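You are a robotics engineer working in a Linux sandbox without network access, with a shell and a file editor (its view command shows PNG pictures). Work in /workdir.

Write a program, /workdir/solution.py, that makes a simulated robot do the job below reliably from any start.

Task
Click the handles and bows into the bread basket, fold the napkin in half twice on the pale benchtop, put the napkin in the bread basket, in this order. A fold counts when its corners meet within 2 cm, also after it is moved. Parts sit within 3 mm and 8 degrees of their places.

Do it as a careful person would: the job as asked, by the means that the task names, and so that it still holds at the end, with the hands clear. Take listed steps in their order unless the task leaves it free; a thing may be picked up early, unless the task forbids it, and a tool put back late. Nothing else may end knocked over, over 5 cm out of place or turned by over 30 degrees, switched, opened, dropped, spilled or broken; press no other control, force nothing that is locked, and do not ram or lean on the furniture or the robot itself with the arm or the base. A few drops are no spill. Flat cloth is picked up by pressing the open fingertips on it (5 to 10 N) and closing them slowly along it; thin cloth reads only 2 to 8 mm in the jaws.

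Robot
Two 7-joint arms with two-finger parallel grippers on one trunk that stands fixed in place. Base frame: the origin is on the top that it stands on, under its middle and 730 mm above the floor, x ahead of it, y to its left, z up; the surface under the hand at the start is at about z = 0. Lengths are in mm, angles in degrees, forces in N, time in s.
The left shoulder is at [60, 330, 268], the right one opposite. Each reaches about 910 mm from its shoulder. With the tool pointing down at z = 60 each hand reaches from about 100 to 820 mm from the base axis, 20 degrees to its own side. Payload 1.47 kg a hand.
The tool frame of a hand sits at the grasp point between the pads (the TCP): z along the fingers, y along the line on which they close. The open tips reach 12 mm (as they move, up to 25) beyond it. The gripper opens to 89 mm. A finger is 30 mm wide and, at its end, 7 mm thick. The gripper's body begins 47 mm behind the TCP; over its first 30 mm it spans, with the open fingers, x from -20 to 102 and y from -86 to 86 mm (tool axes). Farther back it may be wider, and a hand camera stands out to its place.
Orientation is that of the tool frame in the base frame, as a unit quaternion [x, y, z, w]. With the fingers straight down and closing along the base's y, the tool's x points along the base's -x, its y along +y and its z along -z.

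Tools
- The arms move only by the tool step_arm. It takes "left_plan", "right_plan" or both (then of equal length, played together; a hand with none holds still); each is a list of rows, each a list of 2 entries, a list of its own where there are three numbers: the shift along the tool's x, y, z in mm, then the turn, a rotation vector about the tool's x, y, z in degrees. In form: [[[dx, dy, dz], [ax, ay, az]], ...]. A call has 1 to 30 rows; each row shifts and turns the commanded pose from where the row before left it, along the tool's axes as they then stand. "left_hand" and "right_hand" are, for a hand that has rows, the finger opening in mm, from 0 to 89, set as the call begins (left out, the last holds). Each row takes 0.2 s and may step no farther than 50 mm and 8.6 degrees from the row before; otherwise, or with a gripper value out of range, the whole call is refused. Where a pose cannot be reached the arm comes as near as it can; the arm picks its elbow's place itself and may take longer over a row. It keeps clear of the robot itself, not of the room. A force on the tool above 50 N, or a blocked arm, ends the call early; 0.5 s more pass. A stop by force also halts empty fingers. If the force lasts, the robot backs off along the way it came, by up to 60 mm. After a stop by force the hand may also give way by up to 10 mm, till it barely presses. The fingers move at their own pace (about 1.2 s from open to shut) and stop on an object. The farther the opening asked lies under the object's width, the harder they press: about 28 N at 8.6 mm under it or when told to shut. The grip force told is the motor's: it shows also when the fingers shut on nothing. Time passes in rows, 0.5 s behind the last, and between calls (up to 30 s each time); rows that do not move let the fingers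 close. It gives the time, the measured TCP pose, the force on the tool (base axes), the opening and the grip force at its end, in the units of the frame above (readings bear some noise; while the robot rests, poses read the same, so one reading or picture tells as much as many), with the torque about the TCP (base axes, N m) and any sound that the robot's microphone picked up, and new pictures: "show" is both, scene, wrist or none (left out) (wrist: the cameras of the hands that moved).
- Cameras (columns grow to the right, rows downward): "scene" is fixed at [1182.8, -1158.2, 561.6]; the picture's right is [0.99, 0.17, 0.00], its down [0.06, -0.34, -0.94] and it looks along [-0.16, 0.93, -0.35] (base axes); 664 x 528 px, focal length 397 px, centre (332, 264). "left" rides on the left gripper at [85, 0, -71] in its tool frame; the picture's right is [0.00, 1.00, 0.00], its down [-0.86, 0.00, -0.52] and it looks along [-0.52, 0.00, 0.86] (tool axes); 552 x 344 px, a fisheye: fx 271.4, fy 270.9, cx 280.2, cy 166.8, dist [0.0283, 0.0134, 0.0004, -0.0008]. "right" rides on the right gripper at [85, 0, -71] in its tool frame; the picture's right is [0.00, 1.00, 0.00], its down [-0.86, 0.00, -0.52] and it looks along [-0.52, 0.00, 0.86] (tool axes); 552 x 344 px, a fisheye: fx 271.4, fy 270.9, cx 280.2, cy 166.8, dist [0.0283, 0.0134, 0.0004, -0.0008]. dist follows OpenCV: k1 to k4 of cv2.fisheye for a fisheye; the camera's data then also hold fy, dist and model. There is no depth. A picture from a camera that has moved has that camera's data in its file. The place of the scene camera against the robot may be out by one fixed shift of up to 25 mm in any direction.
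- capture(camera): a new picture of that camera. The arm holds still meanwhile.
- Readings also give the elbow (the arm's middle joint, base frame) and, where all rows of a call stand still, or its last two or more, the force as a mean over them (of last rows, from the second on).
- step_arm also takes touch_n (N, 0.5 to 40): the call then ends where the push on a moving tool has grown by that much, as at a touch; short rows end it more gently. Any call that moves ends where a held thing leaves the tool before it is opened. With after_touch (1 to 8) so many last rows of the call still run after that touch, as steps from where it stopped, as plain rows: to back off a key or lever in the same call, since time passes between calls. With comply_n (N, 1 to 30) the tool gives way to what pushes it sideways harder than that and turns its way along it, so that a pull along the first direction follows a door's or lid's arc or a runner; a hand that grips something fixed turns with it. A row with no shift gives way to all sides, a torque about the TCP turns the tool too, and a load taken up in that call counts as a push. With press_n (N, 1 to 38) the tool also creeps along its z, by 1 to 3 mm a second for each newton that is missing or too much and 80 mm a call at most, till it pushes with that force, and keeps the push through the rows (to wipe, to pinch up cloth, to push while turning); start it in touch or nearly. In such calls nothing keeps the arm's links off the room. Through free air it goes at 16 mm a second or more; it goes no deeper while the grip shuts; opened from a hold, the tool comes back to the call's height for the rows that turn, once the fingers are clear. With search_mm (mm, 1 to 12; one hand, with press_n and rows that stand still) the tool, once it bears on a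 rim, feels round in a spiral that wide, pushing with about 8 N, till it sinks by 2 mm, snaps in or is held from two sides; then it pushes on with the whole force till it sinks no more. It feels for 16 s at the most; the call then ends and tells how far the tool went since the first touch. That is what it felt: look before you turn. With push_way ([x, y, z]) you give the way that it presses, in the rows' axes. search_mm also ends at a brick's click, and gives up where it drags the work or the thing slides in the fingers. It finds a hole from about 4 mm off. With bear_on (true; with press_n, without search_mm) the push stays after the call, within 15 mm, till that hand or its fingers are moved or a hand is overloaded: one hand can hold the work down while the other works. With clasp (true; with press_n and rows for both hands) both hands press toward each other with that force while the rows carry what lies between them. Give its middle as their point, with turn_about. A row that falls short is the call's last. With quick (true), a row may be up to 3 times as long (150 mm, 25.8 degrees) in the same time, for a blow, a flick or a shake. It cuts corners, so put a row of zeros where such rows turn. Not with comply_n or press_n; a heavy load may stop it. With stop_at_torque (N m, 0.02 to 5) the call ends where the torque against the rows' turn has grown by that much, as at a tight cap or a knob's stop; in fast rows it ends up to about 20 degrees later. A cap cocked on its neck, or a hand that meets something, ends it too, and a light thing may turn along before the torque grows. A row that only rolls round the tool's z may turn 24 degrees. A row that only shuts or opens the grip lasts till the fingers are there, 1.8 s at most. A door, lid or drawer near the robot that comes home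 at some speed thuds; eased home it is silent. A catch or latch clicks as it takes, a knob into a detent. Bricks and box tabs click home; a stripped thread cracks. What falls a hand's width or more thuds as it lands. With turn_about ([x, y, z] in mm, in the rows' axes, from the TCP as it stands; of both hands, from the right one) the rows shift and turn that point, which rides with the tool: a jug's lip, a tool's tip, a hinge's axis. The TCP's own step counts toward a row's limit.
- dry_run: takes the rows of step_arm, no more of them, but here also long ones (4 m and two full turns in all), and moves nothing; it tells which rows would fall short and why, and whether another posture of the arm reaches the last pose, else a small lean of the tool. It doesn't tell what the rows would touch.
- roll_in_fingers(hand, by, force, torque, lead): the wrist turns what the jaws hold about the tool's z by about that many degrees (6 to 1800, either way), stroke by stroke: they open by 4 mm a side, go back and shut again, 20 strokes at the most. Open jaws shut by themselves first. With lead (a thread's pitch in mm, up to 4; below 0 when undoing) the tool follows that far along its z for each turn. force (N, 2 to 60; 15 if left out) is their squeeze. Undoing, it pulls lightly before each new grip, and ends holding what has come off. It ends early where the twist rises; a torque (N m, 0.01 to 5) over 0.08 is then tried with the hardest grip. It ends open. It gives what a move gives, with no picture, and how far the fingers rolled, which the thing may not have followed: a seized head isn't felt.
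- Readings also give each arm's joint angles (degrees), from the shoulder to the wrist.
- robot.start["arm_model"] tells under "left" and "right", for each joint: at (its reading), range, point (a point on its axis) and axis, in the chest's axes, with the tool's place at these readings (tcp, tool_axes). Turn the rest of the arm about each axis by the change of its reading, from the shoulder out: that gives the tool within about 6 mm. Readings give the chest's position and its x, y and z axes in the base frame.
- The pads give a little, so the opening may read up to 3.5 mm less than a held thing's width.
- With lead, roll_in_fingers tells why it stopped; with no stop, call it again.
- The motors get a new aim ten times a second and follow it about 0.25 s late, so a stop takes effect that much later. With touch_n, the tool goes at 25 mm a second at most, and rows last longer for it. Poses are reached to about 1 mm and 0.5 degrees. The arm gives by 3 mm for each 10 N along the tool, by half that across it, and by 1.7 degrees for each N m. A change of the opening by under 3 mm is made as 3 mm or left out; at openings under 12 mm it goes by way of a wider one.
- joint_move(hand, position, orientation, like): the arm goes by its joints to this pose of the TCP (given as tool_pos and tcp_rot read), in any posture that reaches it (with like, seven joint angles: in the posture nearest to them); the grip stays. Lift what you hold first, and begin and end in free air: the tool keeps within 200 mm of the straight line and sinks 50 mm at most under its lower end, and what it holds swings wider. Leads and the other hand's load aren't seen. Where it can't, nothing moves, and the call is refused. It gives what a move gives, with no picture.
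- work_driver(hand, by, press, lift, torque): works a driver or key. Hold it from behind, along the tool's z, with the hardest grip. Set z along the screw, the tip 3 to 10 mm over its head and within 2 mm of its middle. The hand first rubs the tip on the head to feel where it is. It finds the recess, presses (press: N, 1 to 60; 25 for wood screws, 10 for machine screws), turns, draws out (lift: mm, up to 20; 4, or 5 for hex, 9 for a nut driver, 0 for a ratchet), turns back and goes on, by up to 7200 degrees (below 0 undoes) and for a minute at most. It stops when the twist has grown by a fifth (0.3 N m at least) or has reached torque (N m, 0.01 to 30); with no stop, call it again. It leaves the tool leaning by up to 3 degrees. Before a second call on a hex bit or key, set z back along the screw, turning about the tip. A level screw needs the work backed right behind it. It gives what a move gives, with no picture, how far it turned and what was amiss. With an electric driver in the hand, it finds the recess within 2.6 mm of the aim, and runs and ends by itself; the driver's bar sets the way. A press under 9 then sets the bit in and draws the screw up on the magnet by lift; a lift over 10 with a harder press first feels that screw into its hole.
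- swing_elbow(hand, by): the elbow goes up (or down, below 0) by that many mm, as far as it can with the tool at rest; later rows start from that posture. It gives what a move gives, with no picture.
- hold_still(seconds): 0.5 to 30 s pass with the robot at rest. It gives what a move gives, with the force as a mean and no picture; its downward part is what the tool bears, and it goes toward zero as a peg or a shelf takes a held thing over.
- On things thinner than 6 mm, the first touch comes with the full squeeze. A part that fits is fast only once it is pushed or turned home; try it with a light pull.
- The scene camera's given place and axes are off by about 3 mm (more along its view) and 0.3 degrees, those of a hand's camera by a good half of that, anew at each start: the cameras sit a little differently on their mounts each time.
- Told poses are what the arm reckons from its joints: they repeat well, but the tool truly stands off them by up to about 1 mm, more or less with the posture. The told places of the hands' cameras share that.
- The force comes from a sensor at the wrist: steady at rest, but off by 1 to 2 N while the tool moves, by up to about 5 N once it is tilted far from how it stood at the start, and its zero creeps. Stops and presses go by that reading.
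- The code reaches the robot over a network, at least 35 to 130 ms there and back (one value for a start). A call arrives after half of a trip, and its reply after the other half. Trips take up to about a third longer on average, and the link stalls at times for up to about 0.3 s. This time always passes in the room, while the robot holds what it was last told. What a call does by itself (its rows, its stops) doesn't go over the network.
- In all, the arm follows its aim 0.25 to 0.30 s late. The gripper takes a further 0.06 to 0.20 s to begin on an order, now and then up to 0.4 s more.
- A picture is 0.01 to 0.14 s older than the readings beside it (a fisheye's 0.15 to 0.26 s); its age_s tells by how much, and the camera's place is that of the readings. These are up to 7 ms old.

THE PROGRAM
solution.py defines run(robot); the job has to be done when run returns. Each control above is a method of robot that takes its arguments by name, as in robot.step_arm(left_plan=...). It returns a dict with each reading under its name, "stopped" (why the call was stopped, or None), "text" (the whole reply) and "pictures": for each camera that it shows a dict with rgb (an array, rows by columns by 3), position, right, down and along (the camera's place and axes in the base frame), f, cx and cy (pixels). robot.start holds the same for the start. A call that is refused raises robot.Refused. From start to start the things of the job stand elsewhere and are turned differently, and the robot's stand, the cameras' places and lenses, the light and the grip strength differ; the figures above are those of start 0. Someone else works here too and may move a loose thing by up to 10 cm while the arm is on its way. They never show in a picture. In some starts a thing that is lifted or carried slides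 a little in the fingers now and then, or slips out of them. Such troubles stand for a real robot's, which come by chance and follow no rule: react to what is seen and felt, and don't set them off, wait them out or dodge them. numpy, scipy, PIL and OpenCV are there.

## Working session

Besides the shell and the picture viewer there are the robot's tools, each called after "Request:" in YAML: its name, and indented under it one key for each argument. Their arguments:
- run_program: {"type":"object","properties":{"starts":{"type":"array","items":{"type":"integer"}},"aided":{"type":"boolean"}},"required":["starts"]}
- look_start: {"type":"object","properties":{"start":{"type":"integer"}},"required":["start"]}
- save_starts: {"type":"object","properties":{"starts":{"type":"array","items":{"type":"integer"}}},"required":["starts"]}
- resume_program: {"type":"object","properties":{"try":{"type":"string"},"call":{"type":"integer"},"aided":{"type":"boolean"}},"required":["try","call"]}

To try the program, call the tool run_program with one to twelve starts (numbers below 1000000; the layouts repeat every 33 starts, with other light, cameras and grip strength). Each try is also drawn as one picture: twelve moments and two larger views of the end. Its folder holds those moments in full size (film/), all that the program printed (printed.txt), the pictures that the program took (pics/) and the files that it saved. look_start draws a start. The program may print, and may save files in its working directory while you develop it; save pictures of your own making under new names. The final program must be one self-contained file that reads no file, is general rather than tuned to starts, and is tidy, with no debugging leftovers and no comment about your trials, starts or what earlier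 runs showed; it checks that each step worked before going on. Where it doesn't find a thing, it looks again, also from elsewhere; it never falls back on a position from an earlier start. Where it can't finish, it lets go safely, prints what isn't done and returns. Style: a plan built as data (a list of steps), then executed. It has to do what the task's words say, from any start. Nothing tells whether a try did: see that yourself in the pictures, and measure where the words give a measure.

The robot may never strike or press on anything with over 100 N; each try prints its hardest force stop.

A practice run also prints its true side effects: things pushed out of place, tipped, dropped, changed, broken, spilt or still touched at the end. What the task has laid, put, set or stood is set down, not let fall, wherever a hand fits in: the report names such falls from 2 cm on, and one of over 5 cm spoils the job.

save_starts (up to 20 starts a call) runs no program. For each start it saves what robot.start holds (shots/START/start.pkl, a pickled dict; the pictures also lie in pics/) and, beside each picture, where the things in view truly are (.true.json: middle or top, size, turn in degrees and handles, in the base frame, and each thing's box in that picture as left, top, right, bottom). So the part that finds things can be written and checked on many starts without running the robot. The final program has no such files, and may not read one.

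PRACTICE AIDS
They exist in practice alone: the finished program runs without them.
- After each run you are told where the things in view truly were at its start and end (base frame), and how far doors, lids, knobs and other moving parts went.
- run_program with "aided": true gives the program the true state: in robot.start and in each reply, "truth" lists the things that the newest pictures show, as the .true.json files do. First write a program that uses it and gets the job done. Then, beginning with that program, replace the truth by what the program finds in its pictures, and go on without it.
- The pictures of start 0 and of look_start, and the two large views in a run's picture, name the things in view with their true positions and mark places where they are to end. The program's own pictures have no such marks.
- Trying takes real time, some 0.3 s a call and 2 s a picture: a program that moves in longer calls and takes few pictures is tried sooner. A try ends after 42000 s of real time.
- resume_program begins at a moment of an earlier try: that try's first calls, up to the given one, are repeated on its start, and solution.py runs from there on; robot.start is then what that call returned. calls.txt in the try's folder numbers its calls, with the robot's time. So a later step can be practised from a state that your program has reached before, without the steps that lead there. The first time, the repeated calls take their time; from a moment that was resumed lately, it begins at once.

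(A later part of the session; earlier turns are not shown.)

```bash
cd /workdir; cat src/m_napkin.py | sed -n 1,330p
```

```text
# ---------------------------------------------------------------- handling the napkin

NARROW_PINCH = 32         # takes the top layer
DOUBLE_PINCH = 44         # takes two layers
WIDE_PINCH = 58           # takes all layers
PLEAT = 1.4, 13           # what the jaws read on a pleat, at least and at most
FIRM_PLEAT = 1.75         # at least, on one that doesn't slip out
NESTED = 3, 5             # the same on two pleats, one right inside the other
ALL_LAYERS = 3, 8         # the same on the last fold, when that stands up between them
INSET = 16                # of a pinch at a corner: from one hem ...
LIP = 25                  # ... and from the hem that its ridge runs along
BROAD_LIP = 52            # leaves the corner flat, and a cuff that is heavy enough to fall open again
HEM_SPAN = 280            # between two hands that hold the ends of a hem
LONGEST_SPAN = 350
OPEN, TANGLED = 0.68, 0.28     # shares of its area that the napkin covers: at least, when it lies open, and at most, when tangled
# Ways of the hands, as depths from the bench's edge and heights. Drawn over the edge, a hem can't tuck under.
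LAYING_OUT = [(130, 300), (70, 380), (-25, 350), (-25, 230), (90, 195), (240, 115), (287, 50)]
DANGLING = [(130, 370), (60, 370), (60, 320), (220, 160), (310, 50)]
FOLDING = [(90, 200), (-25, 195), (-25, 132), (45, 118), (140, 52), (160, 36)]
# A way through the basket, as distances from its middle and heights.
OVER_THE_RIM = [(-160, 215), (-160, 150), (-90, 135), (-10, 105), (35, 55), (52, 40)]


class OutOfReach(Setback):
    """No way was found to begin a move, and nothing has been touched."""


class Pinch(NamedTuple):
    p: np.ndarray
    ridge: float          # heading of the pleat; it forms best along the weave
    width: float = NARROW_PINCH

    def poses(self):
        return [Pose(at_height(self.p, tip_depth(self.width)), pointing(self.ridge + flip)) for flip in (0, 180)]


class Hold(NamedTuple):
    """How the napkin hangs between both hands."""
    facings: dict         # of the hands' cameras, from the bench's length
    span: float


def tilted(pose, vector):
    """The pose turned about the shut fingertips."""
    tip = pose.to_base([0, 0, tip_depth(0)])
    return Pose(tip + turn(vector) @ (pose.p - tip), turn(vector) @ pose.R)


class NapkinWork:
    """Spreads the napkin, folds it twice and lays it in the basket."""

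    def __init__(self, scene):
        self.scene, self.rig = scene, scene.rig
        self.left, self.right = self.rig.arms
        self.cloth = self.hem = None
        self.loose = None                      # once it is folded: the heading of its loose corners
        self.made = []                         # the moves toward opening it, since it was last folded or shaken out
        self.spent = []                        # where the last hand let go while the other held on
        self.balked = []                       # the hands in front and the wrings with which the arms did not get across the strip

    @property
    def free_arms(self):
        return [arm for arm in self.rig.arms if not arm.stays]

    @property
    def keeper(self):
        return next((arm for arm in self.rig.arms if arm.stays), None)

    def look(self, distance=420, shifts=in_a_row(-100, 0, 100)):
        """Finds the napkin as it lies now, with a hand that doesn't hold it; gives the views."""
        for place in self.scene.places(self.scene.napkin_at):
            with contextlib.suppress(Setback):
                views, target = [], place
                for _ in range(3):
                    views += self.rig.look(target, distance, shifts, self.free_arms)
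                    self.cloth = Cloth(views, level(place, self.scene.yaw))
                    self.scene.napkin_at = place = at_height(self.cloth.middle, 0)
                    if self.keeper or not len(self.cloth.cut):
                        break
                    target = at_height(place + self.cloth.cut[len(self.cloth.cut) // 2], 0) / 2
                return views
            if self.keeper:
                break
        raise Setback("the napkin is nowhere to be seen")

    def find_corners(self):
        """Looks at the napkin, and once more at each tip in front that fewer than two views show."""
        views, area = self.look(), self.scene.area
        if self.keeper and self.cloth.cover > OPEN:
            return []
        for tip in self.cloth.tips():
            patch = Plan(level(tip, 0), (40, 40), 10).points
            if area.to_own(tip)[1] < area.to_own(self.cloth.middle)[1] and sum(view.shows(patch) for view in views) < 2:
                with contextlib.suppress(Setback):
                    views += self.rig.look(tip, 330, in_a_row(-60, 60), self.free_arms)
        self.cloth = Cloth(views, self.cloth.plan.frame)
        return agreeing(views, self.cloth.plan.frame)

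    # ---- pinching

    def gather(self, grips, width, push=7):
        """Presses the open fingertips on the cloth, draws them together and eases off."""
        rig = self.rig
        rig.play({arm: [STILL] for arm in grips}, opening=width)
        rig.glide_all({arm: [pose.lifted_to(tip_depth(width) - 8)] for arm, pose in grips.items()}, stride=5, touch_n=4)
        rig.play({arm: [STILL] * 4 for arm in grips}, press_n=push)
        rig.play({arm: [STILL] * 2 for arm in grips}, opening=0, press_n=push)
        rig.glide_all({arm: [arm.pose.shifted((7 + 0.3 * push) * UP)] for arm in grips})

    def pinch(self, arm, pose, width):
        for wider, least in ((0, FIRM_PLEAT), (8, PLEAT[0]), (16, PLEAT[0])):
            self.rig.reach(arm, pose.shifted(35 * UP), opening=width + wider)
            self.gather({arm: pose}, width + wider)
            if least <= arm.opening < PLEAT[1]:
                return
            self.let_go([arm], width, rise=20)
        raise Setback("the fingers did not get hold of the napkin")

    def carry(self, paths, stride=22, **options):
        """Takes the napkin along some paths, past any pose that an arm falls short of."""
        stopped = self.rig.glide_all(paths, stride=stride, **options)
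        if min(arm.opening for arm in paths) < EMPTY:
            raise Setback("the napkin has left the fingers")
        if stopped and "touch_n" not in options:
            raise Setback(f"the napkin could not be carried: {stopped}")
        far = sum(norm(np.array([pose.p for pose in path]) - arm.pose.p) for arm, path in paths.items())
        if self.rig.fell_short and far.argmin() < len(far) - 1:
            self.carry({arm: path[far.argmin() + 1:] for arm, path in paths.items()}, stride, **options)

    def let_go(self, arms, opening=34, rise=70):
        opening = max(opening, *(min(arm.opening + 8, WIDE) for arm in arms))
        for _ in range(3):
            self.rig.play({arm: [STILL] * 2 for arm in arms}, opening=opening)
            if min(arm.opening for arm in arms) > opening - 6:
                break
            self.rig.glide_all({arm: [arm.pose.shifted(8 * UP)] for arm in arms})
        self.rig.glide_all({arm: [arm.pose.shifted(-rise * arm.pose.R[:, 2])] for arm in arms}, stride=20)
        for arm in arms:
            arm.stays = False

    def put_down(self):
        """Gets the empty hands out of the way, lays whatever hangs from the fingers on the bench and lets go."""
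        rig, area = self.rig, self.scene.area
        for arm in rig.arms:
            arm.stays = EMPTY < arm.opening < 15
        for arm in rig.arms:
            with contextlib.suppress(Setback):
                rig.park(arm)
        holding = [arm for arm in rig.arms if arm.stays]
        if holding:
            aside, depth, z = area.to_own(np.mean([arm.pose.p for arm in holding], 0))
            if z > 140 or depth < 20:
                self.scene.napkin_at = area.to_base([0, 160, 0])
                shift = area.R @ [np.clip(aside, -90, 90) - aside, 280 - depth, 0]
                starts = {arm: arm.pose for arm in holding}
                for share, height in ((0.1, 370), (0.6, 370), (0.8, 220)):
                    rig.glide_all({arm: [pose.shifted(share * shift).lifted_to(height)] for arm, pose in starts.items()}, stride=22)
                rig.glide_all({arm: [self.clear(pose.shifted(shift).lifted_to(60))] for arm, pose in starts.items()}, stride=5, touch_n=12)
            self.let_go(holding)

    def clear(self, pose):
        """The pose, raised till the hand touches nothing that stands on the bench."""
        return pose if self.fits([pose], 36) else self.clear(pose.shifted(8 * UP))

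    def fits(self, poses, opening):
        """Whether the hand touches nothing in these poses but the bench or the basket's floor."""
        poses = [pose.lifted_to(max(pose.p[2], 35)) if self.scene.basket_gap(pose.p) < 0 else pose for pose in poses]
        return all(room(pose, opening, self.rig.boxes) > 5 for pose in poses)

    # ---- with one hand

    def take_single(self, pinches, route):
        """Takes the napkin at the handiest of some pinches, given with their costs; route yields ways on, with theirs."""
        def ways(pinch):
            for arm, pose in itertools.product(self.rig.arms, pinch.poses()):
                if self.fits([pose], pinch.width) and np.isfinite(arm.strain(pose)):
                    yield from cheapest((cost + arm.strain(pose.lifted_to(LOW_TRAVEL_Z), pose, *onward), (arm, pinch, pose, onward))
                                        for cost, onward in route(arm, pose) if self.fits(between(pose, *onward), 30))[:1]

        for _, (arm, pinch, pose, onward) in best_first(pinches, ways):
            if self.rig.try_travel(arm, pose, *onward):
                self.pinch(arm, pose, pinch.width)
                return arm, onward
        raise OutOfReach("no hand can take the napkin where it lies")

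    def draw_out(self, ends):
        """Draws a bundle by its nearest end to where both hands get at it, no part of it past the bench's edge, and holds on."""
        area = self.scene.area
        front = area.to_own(self.cloth.outline)[:, 1].min()

        def route(arm, pose):
            depth = max(50, area.to_own(pose.p)[1] - front + 25)
            for (cost, aside), twist in itertools.product(enumerate((125, 70)), (0, 45, -45)):
                end = Pose(area.to_base([aside * arm.side, depth, 50]), turn([0, 0, twist]) @ pose.R)
                yield 2 * cost + abs(twist) / 45, [pose.lifted_to(65), end]

        pinches = [(area.to_own(end.p)[1] / 25 + end.doubt / 3, end.pinch(self.cloth.middle)) for end in ends]
        arm, onward = self.take_single(pinches, route)
        self.carry({arm: onward})
        self.scene.napkin_at = onward[1].p + 150 * unit(onward[0].p - onward[1].p)
        arm.stays, self.spent = True, []

    def draw_aside(self, corners):
        """Draws the open napkin by a front corner, away from what keeps a hand off the other one."""
        area = self.scene.area

        def goal(p):
            return area.to_base([135 * np.sign(area.to_own(p)[0]), 55, 45])

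        pinches = [corner_pinch(corner, corner.p - np.sign(area.to_own(corner.p)[0]) * area.R[:, 0])
                   for corner in corners if corner.score > 0.94 and area.to_own(corner.p)[1] < 90]
        pinches = [(-apart(pinch.p, goal(pinch.p)) / 5, pinch) for pinch in pinches if abs(area.to_own(pinch.p)[0]) < 115]
        arm, onward = self.take_single(pinches, lambda arm, pose: [(0, [pose.lifted_to(45), Pose(goal(pose.p), pose.R)])])
        self.lay({arm: onward}, 1)

    def dangle(self, ends):
        """Hangs the napkin from its top layer alone, so that tangles fall out, draws it out on the bench and holds on."""
        def route(arm, pose):
            facing = heading(-pose.R[:, 0]) - self.scene.yaw
            for span, twist in itertools.product((200, 40), (0, 90, -90)):
                yield (200 - span) / 100 + abs(twist) / 45, [pose.lifted_to(300), *self.track(arm, facing + twist, -span / 2, DANGLING[:3]),
                                                             *self.track(arm, facing + twist, span, DANGLING[3:])]

        def cost(end):
            return end.doubt if self.loose is None else abs(wrap(heading(end.p - self.cloth.middle) - self.loose)) / 10

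        pinches = [(cost(end), end.pinch(self.cloth.middle, deeper=25)) for end in ends]
        arm, onward = self.take_single(pinches + [(15, self.cloth.pinch_near(self.cloth.middle))], route)
        self.loose, self.made, self.scene.napkin_at = None, [], self.scene.area.to_base([0, 170, 0])
        self.carry({arm: onward}, stride=18)
        arm.stays, self.spent = True, []

    # ---- with both hands

    def eased(self, arm, pose, axis):
        """The pose, leant about an axis as far as eases the arm; upright where the fingertips are near the bench."""
        leant = {lean: tilted(pose, lean * axis) for lean in (range(-45, 46, 15) if pose.p[2] > 40 else [0])}
        return next(best_first([(2 + (lean / 28) ** 2, lean) for lean in leant],
                               lambda lean: [(min(arm.strain(leant[lean]), 1e3) - 2, leant[lean])]))[1]

    def track(self, arm, facing, span, stops):
        """A hand's poses through some depths and heights over the work area."""
        area = self.scene.area
        poses = [area.carrying(Pose(np.array([arm.side * span / 2, depth, z]), pointing(facing))) for depth, z in stops]
        return [self.clear(self.eased(arm, pose, area.R[:, 0])) for pose in poses]

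    def abreast(self, hold, stops):
        return {arm: self.track(arm, hold.facings[arm], hold.span, stops) for arm in self.rig.arms}

    def ways_abreast(self, grips, stops, wrings):
        """Yields the costs, paths and holds with which both hands can go from some grips through some stops."""
        arms = self.rig.arms
        left, right = (grips[arm][0].p for arm in arms)
        twist, span, middle = wrap(self.scene.yaw - heading(left - right)), apart(left, right), (left + right) / 2
        centre, halfway = at_height((middle + self.scene.area.to_base([0, stops[0][0], 0])) / 2, 0), turn([0, 0, twist / 2])

        def ways(option):
            arm, pose, wring = option
            facing = 90 * round(wrap(heading(-pose.R[:, 0]) + twist - self.scene.yaw) / 90) + wring
            path = [pose, pose.lifted_to(LOW_TRAVEL_Z), Pose(centre + halfway @ at_height(pose.p - middle, 200), halfway @ pose.R),
                    *self.track(arm, facing, span - abs(wring) / 6, stops[:1]), *self.track(arm, facing, max(span, 260), stops[1:])]
            return [(arm.strain(*path), (abs(wring) / 20, path, facing))]

        options = [[(abs(wring) / 20, (arm, pose, wring)) for pose in grips[arm] for wring in wrings
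                    if self.fits([pose], NARROW_PINCH) and np.isfinite(arm.strain(pose))] for arm in arms]
        if abs(twist) < 135 and all(options):
            for pair in itertools.product(*(itertools.islice(best_first(some, ways), 2) for some in options)):
                costs, paths, facings = zip(*(found for _, found in pair))
                yield sum(costs) + self.rig.strain(dict(zip(arms, paths))), dict(zip(arms, paths)), Hold(dict(zip(arms, facings)), span)

    def take_pair(self, choices, stops, wrings=(0,)):
        """Takes the napkin with both hands and lifts it. Each choice gives a cost and the pinches of the hands that are free."""
        rig = self.rig

        def ways(pinches):
            self.left.stays = self.right.stays = False
            grips = {arm: pinches[arm].poses() if arm in pinches else [arm.pose] for arm in rig.arms}
            return [(cost, (paths, hold, pinches)) for cost, paths, hold in self.ways_abreast(grips, stops, wrings) if cost < 30]

        def stand_over(arm, path):
            arm.stays = False
            arm.stays = any(rig.try_travel(arm, path[0].shifted(aside * arm.side * way(self.scene.yaw)).lifted_to(110), path[0].lifted_to(110),
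                                           onward=path) for aside in (0, 70, 140))
            if arm.stays:
                rig.reach(arm, path[0].lifted_to(110))
            return arm.stays

        keepers = [arm.stays for arm in rig.arms]
        for _, (paths, hold, pinches) in itertools.islice(best_first(choices, ways), 6):
            for order in itertools.permutations(sorted(pinches, key=lambda arm: arm.parked)):
                self.left.stays, self.right.stays = keepers
                if all(stand_over(arm, paths[arm]) for arm in order) and rig.can_glide({arm: path[:4] for arm, path in paths.items()}):
                    for arm in order:
                        self.pinch(arm, paths[arm][0], pinches[arm].width)
                    self.left.stays = self.right.stays = False
                    self.carry({arm: path[1:4] for arm, path in paths.items()}, stride=20)
                    return hold
        self.left.stays, self.right.stays = keepers
        raise OutOfReach("the two hands do not get at the napkin")

    def or_farther_in(self, left, right):
        """The choice of two pinches as they are and, for want of room, nearer to each other."""
        along = unit(left.p - right.p)
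        return [((a + b) / 2, {self.left: left._replace(p=left.p - a * along), self.right: right._replace(p=right.p + b * along)})
                for a, b in itertools.product((0, 12, 24, 48), repeat=2)]

    def draw_taut(self, hold, stop, span, stride):
        """Draws the hands apart, to a span at the most, till the napkin pulls; gives the hold as it is then."""
        self.carry(self.abreast(hold._replace(span=span), [stop]), stride=stride, touch_n=4)
        return hold._replace(span=(self.left.pose.p - self.right.pose.p) @ self.scene.area.R[:, 0])

    def hang(self, choices, lip=LIP):
        """Hangs the napkin taut between both hands and draws it onto the bench."""
        stops = [(depth - (lip - LIP) * (depth > 200), z) for depth, z in LAYING_OUT]
        hold = self.take_pair(choices, stops, wrings=(0, 90, -90))
        self.loose, self.scene.napkin_at = None, self.scene.area.to_base([0, 170, 0])
        hold = self.draw_taut(hold, stops[0], LONGEST_SPAN, stride=5)
        self.carry(self.abreast(hold._replace(span=hold.span - 6), stops[1:]))

    def hang_by_hem(self, hem):
        pinches = [corner_pinch(corner, other.p, INSET, BROAD_LIP) for corner, other in (hem, hem[::-1])]
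        self.hang(self.or_farther_in(*pinches), BROAD_LIP)
        self.let_go(self.rig.arms, 45)

    def peel(self, corners):
        """Lifts the top corner off the twice folded napkin, as one turns a page, and hangs it from that and the next."""
        area, (corner,) = self.scene.area, corners
        side = np.sign(area.R[:, 0] @ (corner.p - self.cloth.middle))
        pinch = corner_pinch(corner, corner.p - side * area.R[:, 0], INSET + 3, BROAD_LIP)
```

```bash
cd /workdir; cat src/m_napkin.py | sed -n 330,642p
```

```text
        def route(arm, pose):
            end = Pose(at_height(pose.p + area.R @ [-120 * side, 90, 0], 70), turn([0, 0, 60 * side]) @ pose.R)
            return [(0, [pose.lifted_to(70), end])] if arm.side != side else []

        arm, onward = self.take_single([(0, pinch)], route)
        self.loose, arm.stays = None, True
        self.carry({arm: onward})
        with contextlib.suppress(OutOfReach):
            self.hang([(0, {self.rig.other(arm): pinch})])
        self.put_down()

    def hang_by_pair(self, pairs):
        """The hand with the thinner pleat holds on."""
        self.hang([(cost, dict(zip(self.rig.arms, pair))) for cost, pair in pairs])
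        self.hand_over(max(self.rig.arms, key=lambda arm: arm.opening))

    def hang_by_side(self, pairs):
        """A cuff along a side falls out only once that side hangs down."""
        self.hang_by_pair([(cost, (a, b)) for cost, (a, b) in pairs if abs(wrap(heading(a.p - b.p) - self.scene.yaw, 180)) > 50])

    def hang_on(self, pinches):
        keeper = self.keeper
        self.hang([(cost, {self.rig.other(keeper): pinch}) for cost, pinch in pinches])
        self.hand_over(keeper)

    def hand_over(self, giver):
        self.spent = [giver.pose.p]
        self.let_go([giver], 45, rise=20)
        self.rig.glide(giver, self.clear(giver.pose.shifted(60 * UP + 40 * unit(giver.pose.p - self.rig.other(giver).pose.p))), stride=20)
        self.rig.other(giver).stays = True

    # ---- steps

    def next_moves(self, corners):
        """The moves that may open the napkin further as it lies, the best first, each with its arguments."""
        cover, ends = self.cloth.cover, loose_ends(self.cloth, corners, self.scene.area)
        hangs = [move for move in self.made if move in (self.hang_by_hem, self.hang_by_pair, self.hang_by_side, self.hang_on)]
        is_open = cover > OPEN
        stuck = len(hangs) >= (12 if is_open else 6 if cover > TANGLED else 1)
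        if self.keeper:
            return [(self.hang_on, [] if is_open or stuck else next_pinches(ends, self.keeper.pose.p, self.spent)), (self.put_down,)]
        neighbours, others = pinch_pairs(ends, is_open)
        if stuck:
            moves = []
        elif is_open:
            promising = self.hem and (flat_behind(self.cloth, self.hem) or hangs[-1:] != [self.hang_by_hem])
            moves = [(promising, self.hang_by_hem, self.hem),
                     (self.draw_aside not in self.made[-2:], self.draw_aside, corners),
                     (len(hangs) > 2 and {self.hang_on, self.hang_by_side}.isdisjoint(hangs[-2:]), self.hang_by_side, neighbours),
                     (self.hem, self.hang_by_hem, self.hem),
                     (True, self.hang_by_pair, neighbours + others)]
        elif self.loose is not None:
            loose = self.loose_corners()
            moves = [(self.scene.basket_gap(self.cloth.middle) > 0, self.hang_by_hem if len(loose) == 2 else self.peel, loose)]
        else:
            moves = [(True, self.hang_by_pair, neighbours),
                     (self.draw_out not in self.made[-2:], self.draw_out, ends),
                     (True, self.hang_by_pair, others)]
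        return [move for fitting, *move in moves if fitting] + [(self.dangle, ends)]

    def spread(self):
        """Hangs the napkin from corner after corner, till it has hung from a straight hem and shows the opposite one straight."""
        self.scene.forget_heap()
        self.rig.flip_cost = 6
        for _ in range(12):
            corners = self.find_corners()
            self.hem = front_hem(self.cloth, corners, self.scene.yaw) if self.cloth.cover > OPEN else None
            straight = [move == self.hang_by_hem for move in [None] + self.made]
            if self.hem and flat_behind(self.cloth, self.hem) and all(straight[-1 if is_neat(self.hem) else -3:]):
                return
            for move, *arguments in self.next_moves(corners):
                with contextlib.suppress(OutOfReach):
                    move(*arguments)
                    self.made.append(move)
                    break
            else:
                break
        self.hem = None

    def check_spread(self):
        if not self.hem:
            raise Setback("the napkin would not open out")

    def fold(self, hold):
        """Draws the line that the napkin hangs from taut, so that the halves fall flat together, and lays them on their side."""
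        self.scene.napkin_at = self.scene.area.to_base([0, 95, 0])
        self.lay(self.abreast(self.draw_taut(hold, FOLDING[0], hold.span + 16, stride=1), FOLDING[1:]), 2)

    def fold_once(self):
        """Lifts the napkin by the ends of its centre line."""
        self.made = []
        ends = [self.cloth.centre_line_end(*corners) for corners in (self.hem, self.hem[::-1])]
        hold = self.take_pair(self.or_farther_in(*(Pinch(p, heading(ends[0] - ends[1])) for p in ends)), FOLDING)
        self.loose = self.scene.yaw - 90
        self.fold(hold)

    def way_across(self, middle, span, front, wring, skew):
        """How both hands come to a line across the strip, lift it by that and turn abreast; with the hold that they then have.

        The hand behind stands askew to the line and turns by the wring less than that does, for its wrist may not get round."""
        paths, facings = {}, {arm: 90 + 90 * arm.side + (skew - front.side * wring) * (arm is not front) for arm in self.rig.arms}
        hold = Hold(facings, span - wring / 6)
        for arm, side in ((front, -1), (self.rig.other(front), 1)):
            pose = middle.carrying(Pose(np.array([0, side * span / 2, tip_depth(DOUBLE_PINCH)]), pointing(-90 * side + skew * (side > 0))))
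            halfway = Pose(turned(middle, [0, 0, 45 * front.side]).to_base([0, side * hold.span / 2, 200]),
                           turn([0, 0, front.side * (45 - wring / 2 * (side > 0))]) @ pose.R)
            paths[arm] = [pose.shifted(100 * arm.side * middle.R[:, 0] + 20 * pose.R[:, 0]).lifted_to(LOW_TRAVEL_Z), pose.lifted_to(85), pose,
                          pose.lifted_to(195), halfway, *self.track(arm, facings[arm], hold.span, FOLDING)]
        return paths, hold

    def stand_across(self, middle, span):
        """Brings both hands to either side of a line across the strip; gives the one in front, a way on for both and their hold."""
        rig = self.rig

        @functools.cache
        def ways(option):
            paths, hold = self.way_across(middle, span, *option)
            return [(rig.strain(paths), (*option[:2], paths, hold))]

        for _ in range(6):
            options = [(wring / 15 + abs(skew) / 2 + sum(6 * (arm is front) + 30 * (arm is front and other == wring) for arm, other in self.balked),
                        (front, wring, skew)) for front, wring, skew in itertools.product(rig.arms, (0, 30, 45, 60, 75, 90), (0, 7, -7, 15, -15))]
            for _, (front, wring, paths, hold) in itertools.islice(best_first(options, ways), 1):
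                with contextlib.suppress(Setback):
                    if rig.try_travel(front, paths[front][0], onward=paths[front]):
                        rig.reach(front, paths[front][0])
                        rig.swing_to(rig.other(front), *paths[rig.other(front)])
                        if rig.can_glide(paths):
                            return front, paths, hold
                self.balked.append((front, wring))
        raise OutOfReach("the two hands do not get at the strip")

    def smooth(self, middle):
        """Presses the shut fingers on the strip to both sides of a pleat and draws that out."""
        rig = self.rig

        def poses(aside, z):
            return {arm: [Pose(middle.to_base([arm.side * aside, 0, z or arm.pose.p[2]]), arm.pose.R)] for arm in rig.arms}

        rig.glide_all({arm: [arm.pose.shifted(92 * arm.side * middle.R[:, 0])] + pose for arm, pose in poses(92, 45).items()}, opening=0)
        rig.glide_all(poses(92, tip_depth(0) - 8), stride=5, touch_n=4)
        rig.play({arm: [STILL] * 4 for arm in rig.arms}, press_n=4)
        rig.glide_all(poses(126, None), stride=10, press_n=4)
        rig.glide_all(poses(126, LOW_TRAVEL_Z))

    def fold_again(self):
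        """The same across the middle of the strip, once the hand at the hems feels both layers."""
        rig = self.rig
        for _ in range(5):
            strip, size = self.cloth.rectangle(self.scene.yaw)
            hems, crease = (self.cloth.halfway(strip.to_base([0, side * (size[1] / 2 - 25), 0]), heading(strip.R[:, 0])) for side in (-1, 1))
            middle = level(at_height((hems + crease) / 2, 0), heading(crease - hems) - 90)
            front, paths, hold = self.stand_across(middle, size[1] - 23)
            rig.glide_all({arm: [path[1], path[2].lifted_to(45)] for arm, path in paths.items()}, stride=15, opening=DOUBLE_PINCH)
            self.gather({arm: path[2] for arm, path in paths.items()}, DOUBLE_PINCH, push=20)
            if self.has_both_layers(front):
                break
            self.let_go(rig.arms, rise=45)
            self.smooth(middle)
            self.check_strip()
        else:
            raise Setback("the fingers did not get hold of both layers")
        self.carry({arm: path[3:6] for arm, path in paths.items()}, stride=15)
        self.loose = self.scene.yaw - 90 + 45 * front.side
        self.fold(hold)
        rig.glide_all({arm: [arm.pose.shifted(60 * arm.side * self.scene.area.R[:, 0]).lifted_to(LOW_TRAVEL_Z)] for arm in paths})

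    def has_both_layers(self, front):
        return NESTED[0] <= front.opening < NESTED[1] and PLEAT[0] < self.rig.other(front).opening < NESTED[1]

    def take_by_fold(self, line, inset=19):
        """One finger comes down behind the last fold, so that this stands up between them; gives the arm and its way along a line."""
        self.look(330, in_a_row(-60, 60))
        square, size = self.cloth.rectangle(self.scene.yaw + 90)
        pinch = Pinch(square.to_base([size[0] / 2 - inset, 0, 0]), heading(square.R[:, 1]), WIDE_PINCH)

        def route(arm, pose):
            grip = Pose(np.zeros(3), square.R.T @ pose.R)
            yield 0, [pose.lifted_to(190), *(line.carrying(grip.shifted([x, 0, z] - 15 * grip.R[:, 0])) for x, z in OVER_THE_RIM)]

        return self.take_single([(0, pinch)], route)

    def put_in_basket(self):
        """Takes the folded napkin by its last fold and draws it into the basket over the front rim."""
        self.scene.find_basket()
        line = self.scene.basket.carrying(level([0, 0, 0], 90))
        arm, onward = self.take_by_fold(line)
        for _ in range(2):
            if not ALL_LAYERS[0] < arm.opening < ALL_LAYERS[1]:
                self.let_go([arm])
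                arm, onward = self.take_by_fold(line)
        self.scene.napkin_at = line.p
        self.lay({arm: onward}, 3)

    def lay(self, paths, pause):
        """Carries the hanging napkin along some paths, lets it come to rest after some of their poses, and lets go."""
        self.carry({arm: path[:pause] for arm, path in paths.items()}, stride=15)
        self.rig.play({arm: [STILL] * 3 for arm in paths})
        self.carry({arm: path[pause:] for arm, path in paths.items()}, stride=15)
        self.let_go(list(paths))

    def loose_corners(self):
        """Of the rectangle that the folded napkin fills; the left one first."""
        frame, size = self.cloth.rectangle(self.scene.yaw)
        outward = [np.array([x, y, 0]) for x in (1, -1) for y in (-1, 1)]
        return [Corner(frame.to_base(out * at_height(size, 0) / 2), heading(-frame.R @ out), 0, 1)
                for out in outward if unit(frame.R @ out) @ way(self.loose) > 0.6]

    def check_shape(self, length, most_share, most_notch, even_for):
        """Makes sure that the napkin lies as a full rectangle, with even checks for some way from its loose corners.

        A layer out of line enlarges the rectangle, leaves a notch or breaks the checks."""
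        self.look(330, in_a_row(-60, 60))
        frame, size = self.cloth.rectangle(self.scene.yaw)
        corners = self.loose_corners()
        notch = max(apart(corner.p, self.cloth.outline).min() for corner in corners)
        shares = size / [length, NAPKIN / 2]
        if shares.min() < 0.96 or shares.max() > most_share or notch > most_notch or self.cloth.area < 0.88 * size.prod():
            raise Setback(f"the layers do not lie in line: the napkin measures {size.round()}, with a notch of {notch:.0f}")
        points, uneven = self.cloth.unevenness(frame, size)
        if any(uneven[apart(points, corner.p) < even_for].max() > 1.1 for corner in corners):
            raise Setback("the top layer is wrinkled or falls short of the others")

    def check_strip(self):
        self.check_shape(NAPKIN, most_share=1.085, most_notch=14, even_for=60)

    def check_square(self):
        self.check_shape(NAPKIN / 2, most_share=1.085, most_notch=8.5, even_for=NAPKIN)

    def check_in_basket(self):
        self.scene.find_basket()
        self.check_shape(NAPKIN / 2, most_share=1.11, most_notch=11, even_for=80)
        if self.scene.basket_gap(self.cloth.outline).max() > -10:
            raise Setback("the napkin is not well inside the basket")


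# ---------------------------------------------------------------- choosing where to take the napkin

class End(NamedTuple):
    """A corner of the napkin, or a tip of its outline that may hide one."""
    p: np.ndarray
    doubt: float
    corner: Corner = None
    tip_pinch: Pinch = None

    def pinch(self, toward, deeper=0):
        return corner_pinch(self.corner, toward, INSET + deeper, LIP + deeper) if self.corner else self.tip_pinch


def corner_pinch(corner, toward, inset=INSET, lip=LIP):
    """The pinch has its ridge along the hem that leads toward a place."""
    side = 1 if wrap(heading(toward - corner.p) - corner.inward) > 0 else -1
    along, inward = corner.inward + 45 * side, corner.inward - 45 * side
    return Pinch(corner.p + inset * way(along) + lip * way(inward), along)


def loose_ends(cloth, corners, area):
    ends = [End(corner.p, 100 * max(0, 0.975 - corner.score), corner) for corner in corners[:4]]
    ends += [End(p, 9, None, cloth.pinch_near(p)) for p in cloth.tips() if all(apart(p, end.p) > 50 for end in ends)]
    return [end for end in ends if area.to_own(end.pinch(cloth.middle).p)[1] > 15]


def pinch_pairs(ends, is_open):
    """Pairs of pinches with their costs: those at what seem to be neighbouring corners, and the others.

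    A bundle has opposite corners at its two ends, and their neighbours along its sides."""
    neighbours, others = [], []
    for a, b in itertools.permutations(ends, 2):
        alike = a.corner and b.corner and a.corner.parity == b.corner.parity
        least, most = (190, 335) if is_open else (110, 255)
        if apart(a.p, b.p) > least:
            (others if alike or apart(a.p, b.p) > most else neighbours).append((a.doubt + b.doubt, (a.pinch(b.p), b.pinch(a.p))))
    return neighbours, [(cost + 15, pair) for cost, pair in others]


def next_pinches(ends, held, spent):
    """Pinches, with their costs, for a hand to join the one that holds on.

    After a hang, a corner lies free at the far end; a bundle that has been drawn out has them along its sides."""
    def cost(end):
        far = min(apart(end.p, p) for p in [held] + spent)
        if spent:
            return end.doubt + max(0, HEM_SPAN - far) / 15 if far > 80 and apart(end.p, held) > 160 else np.inf
        return end.doubt + 15 * (far > 235) if far > 110 else np.inf

    return [(cost(end), end.pinch(held)) for end in ends]


def front_hem(cloth, corners, yaw):
    """The left and the right corner, as seen from the bulk of the cloth, of the hem in front, if that lies straight."""
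    for left, right in itertools.permutations(corners, 2):
        along = heading(left.p - right.p)
        if (abs(apart(left.p, right.p) - NAPKIN) < 24 and min(left.score, right.score) > 0.92
                and max(abs(wrap(left.inward - along - 135)), abs(wrap(right.inward - along - 45)), abs(wrap(along - yaw)) / 2) < 20
                and apart(np.linspace(left.p, right.p, 20)[:, None], cloth.outline).min(1).max() < 25):
            return left, right
    return None


def is_neat(hem):
    """Whether neither corner of a hem curls up."""
    left, right = hem
    return left.parity != right.parity and apart(left.p, right.p) > NAPKIN - 3 and min(left.score, right.score) > 0.95


def flat_behind(cloth, hem):
    """Whether a good half of the napkin lies flat and whole behind a hem."""
    left, right = (corner.p for corner in hem)
    frame, half = level((left + right) / 2, heading(left - right)), apart(left, right) / 2
    rim = frame.to_base([(side * half, depth, 0) for side in (1, -1) for depth in range(0, 220, 20)] + [(x, 0, 0) for x in range(-120, 121, 40)])
    return cloth.cover > 0.8 and half > NAPKIN / 2 - 6 and apart(rim[:, None], cloth.outline).min(1).max() < 18
```

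```bash
cd /workdir; cat dev/plog.py dev/plog2.py dev/ts.py dev/nlog.py
```

```text
# ---- dev logging for real-scene runs
import sys
TRUTH={}
def _see(self,arm):
    r=self.robot.capture(camera=arm.name); self.truth=r.get('truth') or []; self.pic=r['pictures'][arm.name]
    for n in {t['name'] for t in self.truth}: TRUTH[n]=[t for t in self.truth if t['name']==n]
    LOG.append(dict(tag=TAG[0],pic=self.pic,truth=self.truth,t=self.reply['t'],bench=tuple(self.bench) if self.bench else None,o=arm.opening,arm=arm.name,tool=tuple(arm.pose),mount=tuple(arm.mount)))
    return View(self.pic,arm.opening,arm.mount)
Rig.see=_see; TAG=['']; OUT={}
def I(v): return str(np.round(v).astype(int).tolist()).replace(' ','')
def F(v): return str(np.round(np.asarray(v,float),1).tolist()).replace(' ','')
def err(name,pose,period=360):
    ts=[t for t in TRUTH.get(name,[]) if 'centre' in t]
    if not ts: return '?'
    t=min(ts,key=lambda t:apart(t['centre'],pose.p)); return F(pose.to_own(t['centre'])[:2])+'y%.1f'%wrap(t['yaw']-heading(pose.R[:,0]),period)
def berr(b):
    ts=TRUTH.get('twine bow',[])
    if not ts: return '?'
    c=b.to_base([0,0,-9.5]); t=min(ts,key=lambda t:norm(t['centre']-c))
    return 't%.0f(%d) d%s y%.0f'%(tilt(b.R[:,2]),t['tilt'],F(t['centre']-c),wrap(t['yaw']-heading(b.R[:,0]),180))
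CALLS=[]
class Recorder:
    def __init__(self,robot): self.robot,self.start,self.Refused=robot,robot.start,robot.Refused
    def __getattr__(self,name):
        def f(**a):
            try: r=getattr(self.robot,name)(**a)
            except self.Refused as e: CALLS.append((name,a,str(e))); raise
            CALLS.append((name,a,r)); return r
        return f
def logged(fn):
    def run(robot):
        out=sys.stdout; sys.stdout=open('log.txt','w',buffering=1); t0=time.process_time()
        for t in robot.start.get('truth') or []: TRUTH.setdefault(t['name'],[]).append(t)
        try: guarded(fn)(Recorder(robot))
        finally:
            print('cpu %.0f'%(time.process_time()-t0)); pickle.dump(LOG,open('log.pkl','wb')); pickle.dump(OUT,open('out.pkl','wb')); pickle.dump((robot.start,CALLS),open('calls.pkl','wb')); sys.stdout=out
    return run
def lam(P): return tilt(-P.R[:,2])*np.sign(-P.R[2,0])
def after(cls,name,fn):
    old=getattr(cls,name)
    def new(self,*a,**k):
        TAG[0]=name; r=old(self,*a,**k)
        try: fn(self,r,*a,**k)
        except Exception as e: print('logerr',name,repr(e))
        return r
    setattr(cls,name,new)
def T(W): return '%.0f'%W.rig.reply['t']
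def herr(h):
    ts=TRUTH.get('rope handle',[]); c=h.to_base([0,0,21.5]); t=min(ts,key=lambda t:norm(t['centre']-c))
    return 't%.0f(%d) d%s y%.0f at%s'%(tilt(h.R[:,2]),t['tilt'],F(t['centre']-c),wrap(t['yaw']+90-heading(h.R[:,0]),180),I(t['centre']))
def gname(g): return [k for k in ('BY_TOP','BY_FOOT','BY_LOOPS','BY_STEM','BY_ROPE') if globals()[k] is g][0][3:].lower()
after(PartsWork,'take',lambda W,part,parts,seat,wider=0:print(' ',T(W),'take',gname(W.grip),W.arm.name[0],'l%.0f'%lam(W.arm.pose),'hold',I([W.held.to_base(W.grip.point)[0],24-W.held.to_base(W.grip.point)[2]]),'o',W.arm.opening,berr(part) if W.kind is not HANDLE else herr(part) if W.grip is not BY_TOP else '','firm'*int(W.firm)))
_m=PartsWork.measure
def measure(W):
    h=W.held; TAG[0]='measure'; _m(W)
    try:
        if W.grip is BY_LOOPS: LOG[-1].update(prior=tuple(h),held=tuple(W.held)); print('   measure',F(W.held.p-h.p),berr(W.arm.pose.carrying(W.held)),'firm'*int(W.firm))
    except Exception as e: print('logerr measure',repr(e))
PartsWork.measure=measure
after(PartsWork,'approach',lambda W,r,arm,pose,back,**k:print('    approach l%.0f short %.1f'%(lam(pose),r),'t%.0f'%tilt(arm.pose.carrying(W.held).R[:,2]) if W.arm else '') if abs(r)>1.5 or 'beyond' in k else None)
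after(PartsWork,'lay',lambda W,r,*st:print('   laid',W.laid and I(W.rig.bench.to_own(W.laid[0])[:2])))
_f=PartsWork.feel_in
def feel_in(W,pose,seat):
    g=W.rig.glide; Z=[]; axes=(W.scene.basket.R@seat.place.R).T[:2]
    def glide(arm,*p,**k):
        r=g(arm,*p,**k)
        if k.get('touch_n')==4: Z.append(np.r_[axes@(arm.pose.p-pose.p),arm.pose.p[2]-pose.p[2]])
        return r
    W.rig.glide=glide
    try: return _f(W,pose,seat)
    finally:
        del W.rig.glide; OUT.setdefault('dabs',[]).append((seat.name,Z))
        try: print('   dabs',T(W),len(Z),' '.join(F(z) for z in Z[:2]+Z[2:][-3:]),'o',W.arm.opening,'basket',err('bread basket',W.scene.basket))
        except Exception as e: print('logerr dabs',repr(e))
PartsWork.feel_in=feel_in
after(PartsWork,'press',lambda W,r,arm,*p:print('   pressed',p[-1],T(W),W.rig.snapped,'dz %.1f'%(arm.pose.carrying(W.held).p[2]-46) if W.arm else 'z %.0f'%arm.pose.p[2]))
def tyaw(b):
    t=min(TRUTH['twine bow'],key=lambda t:apart(t['centre'],b.p)); return 'Y%d'%wrap(t['yaw']-[k for k in TRUTH['bread basket'] if 'centre' in k][0]['yaw'],180)
after(Scene,'look_at_bows',lambda S,r,place,d:print('   see',[berr(b)+' '+(tyaw(b) if place[2]>50 else '') for b in r]) if d!=200 or place[2]>50 else None)
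after(PartsWork,'straighten',lambda W,r,b:print('   straightened',T(W)))
after(Scene,'fallen_handle_near',lambda S,r,place,d,*a:print('   fallen',d,herr(r)) if d<300 else None)
_sw=Rig.swing_to
def swing_to(R,arm,pose,*o):
    try: _sw(R,arm,pose,*o)
    except Setback as e: print('   sw',e,np.degrees(arm.joints).round().tolist()); raise
Rig.swing_to=swing_to
def report(sc):
    TAG[0]='end'; sc.find_basket(); b=[t for t in TRUTH['bread basket'] if 'centre' in t][0]; K=level(at_height(b['centre'],0),b['yaw'])
    print('END',T(sc),'basket',I(sc.rig.bench.to_own(K.p)[:2]),round(wrap(b['yaw']-sc.yaw)),[I(K.to_own(t['centre']))+'y%dt%d'%(wrap(t['yaw']-b['yaw'],180),t['tilt']) for t in sc.rig.truth if t['name'] in('rope handle','twine bow')])

_c2=Rig.call; LIMIT=[1300]
def _lim(self,control,**a):
    if self.reply['t']>LIMIT[0]: LIMIT[0]=1e9; raise TimeoutError('limit')
    return _c2(self,control,**a)
Rig.call=_lim

_c3=Rig.call
def _ref(self,control,**a):
    try: return _c3(self,control,**a)
    except Setback as e: raise
Rig.call=_ref
class TrueScene:
    def __init__(self,rig,T,handles=False):
        self.rig=rig; self.basket=true_basket(T) if any('centre' in t for t in find(T,'bread basket')) else rig.bench.carrying(level([310,215,0],0)); b=find(T,'handle board'); self.board=level(at_height(b[0]['centre'],0),b[0]['yaw']) if b else rig.bench.carrying(level([-320,160,0],0))
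        self.napkin_at=np.array(find(T,'napkin')[0]['centre'],float) if find(T,'napkin') else rig.bench.to_base([0,330,0]); self.yaw=heading(rig.bench.R[:,0]); self.area=rig.bench
        k=self.basket
        self.boxes=[Box(self.board.lifted_to(11),(130,60,11))]+[Box(k.carrying(level(turn([0,0,a])@[117.5,0,23],a)),(7.5,125,23)) for a in(0,90,180,270)]
        self.boxes+=[Box(k.carrying(level([x,0,73],0)),(7,47,28)) for x in(-117.5,117.5)]+[Box(k.carrying(level([0,117.5,54],0)),(95,11,9))]
        rig.boxes=self.boxes
    def forget_heap(self): pass
    def find_basket(self): pass
    def places(self,*f): return [at_height(p,0) for p in f]+list(self.rig.bench.to_base(LOOKOUTS))
    def basket_gap(self,p): return np.abs(self.basket.to_own(p)[...,:2]).max(-1)-125
def fullstart(robot):
    rig=Rig(robot); T=robot.start['truth']; rig.bench=true_bench(T); import sys; sys.stdout=open('log.txt','w',buffering=1)
    cap=robot.capture
    def see(arm):
        r=cap(camera=arm.name); rig.truth=r.get('truth'); rig.pic=r['pictures'][arm.name]; keep(rig,'v',o=arm.opening); return View(rig.pic,arm.opening)
    rig.see=see
    return rig,TrueScene(rig,T)
def which(rig,p):
    if not find(rig.truth,"napkin"): return "?"
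    c=tc(rig); d=apart(c,p); return f'c{d.argmin()}:{d.min():.0f}'
def rescene(robot,bench=(559,36,135)):
    robot.start.setdefault('arm_model',MODEL); r=robot.hold_still(seconds=0.5); r.pop('pictures',None); robot.start.update(r)
    rig=Rig(robot); B=rig.bench=level([*bench[:2],0],bench[2]); k=B.to_base([310,215,23])
    T=[dict(name='bread basket',centre=k,yaw=bench[2])]; cap=robot.capture
    def see(arm):
        r=cap(camera=arm.name); rig.truth=r.get('truth'); rig.pic=r['pictures'][arm.name]; keep(rig,'v',o=arm.opening); return View(rig.pic,arm.opening)
    rig.see=see
    return rig,TrueScene(rig,T)
def c4(rig,tag,cam='right'):
    for c in (cam,'scene'):
        r=rig.robot.capture(camera=c); t=find(r['truth'],'napkin')
        if t: break
    c=rig.bench.to_own(np.array(t[0]['own_corners'])); d=norm(c[:,None]-c)
    print(f'  {tag:8s}',str(c.round().astype(int).tolist()).replace(' ',''),'max %.0f'%d.max(),[a.opening for a in rig.arms if not a.parked])
    return c
def gaps(c):
    d=norm(c[:,None]-c); return d[np.triu_indices(4,1)].round().astype(int).tolist()
def wrapm(obj,name,after=None,before=None):
    f=getattr(obj,name)
    def g(*a,**k):
        if before: before(*a,**k)
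        r=f(*a,**k)
        if after: after(r,*a,**k)
        return r
    setattr(obj,name,g)
def ints(x): return str(np.round(x).astype(int).tolist()).replace(' ','')
def napkin_log(N):
    rig=N.rig; G=globals()
    def tru():
        try: c=tc(rig); return f"t{rig.reply['t']:.0f} n{len(LOG)} "+ints(rig.bench.to_own(c))+' d'+ints(gaps(c))
        except IndexError: return 'not in truth'
    wrapm(N,'look',lambda r,*a: print('  NAP',tru(),'area %.2f'%(N.cloth.area/NAPKIN**2),'rect',ints(N.cloth.rectangle(N.scene.yaw)[1])))
    ag=G['agreeing']
    def lag(*a):
        cs=ag(*a); print('   seen',[(which(rig,c.p),round(float(c.score),2)) for c in cs],(h:=front_hem(N.cloth,cs,N.scene.yaw)) and (round(apart(h[0].p,h[1].p)),bool(is_neat(h)),bool(flat_behind(N.cloth,h)))); return cs
    G['agreeing']=lag
    wrapm(N,'gather',lambda r,g,w,push=7: print('   pinch',w,[(a.name[0],which(rig,p.p),ints(rig.bench.to_own(p.p)[:2]),a.opening) for a,p in g.items()]))
    wrapm(N,'take_pair',lambda h,*k,**kw: print('   pair span %.0f'%h.span,list(h.facings.values()),[a.opening for a in rig.arms]))
    wrapm(N,'hang',lambda *k: print('   hung span %.0f'%apart(N.left.pose.p,N.right.pose.p),[a.opening for a in rig.arms],'t%.0f'%rig.reply['t']))
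    for nm in('draw_out','draw_aside','dangle','hang_by_hem','hang_by_pair','hang_on','put_down','peel','hang_by_side','smooth'): wrapm(N,nm,lambda *k,nm=nm: print('   ==',nm))
    wrapm(N,'draw_taut',lambda h,h0,*k,**kw: print('   taut %.0f>%.0f'%(h0.span,h.span),[a.opening for a in rig.arms]))
    wrapm(N,'let_go',None,lambda arms,*k,**kw: print('   let go',[(a.name[0],a.opening,round(tilt(-a.pose.R[:,2]))) for a in arms]))
    def snap(tag,arm):
        rig.see(arm); print('   '+tag,tru())
    def lay(paths,pause):
        N.carry({arm: path[:pause] for arm, path in paths.items()}, stride=15)
        rig.play({arm: [STILL] * 3 for arm in paths}); snap('hanging',list(paths)[0])
        N.carry({arm: path[pause:] for arm, path in paths.items()}, stride=15); snap('landed',list(paths)[0])
        N.let_go(list(paths))
    N.lay=lay
class TimeUp(Exception): pass
def limit(rig,t):
    call=rig.call
    def c(control,**a):
        if rig.reply['t']>t: raise TimeUp()
        return call(control,**a)
    rig.call=c
def lead(N):
    def both(grips):
        rig=N.rig; A,B=sorted(grips,key=lambda a:rig.bench.to_own(grips[a].p)[1])
        N.gather(grips,40,to=14)
        rig.play({B:[STILL]*4},press_n=7); rig.wait(B,1,opening=0,press_n=7); rig.glide(B,grips[B].lifted_to(44),stride=8)
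        N.gather({A:grips[A]},44); print('   lead',B.opening)
    N.pinch_both_layers=both
def lenient(step):
    def check():
        try: step.check()
        except Setback as e:
            print('  check:',e)
            if 'measures' in str(e) and step.goal.endswith('half') and max(N_.cloth.rectangle(N_.scene.yaw)[1]-[340,195])>0: raise
    return step._replace(check=check)
```

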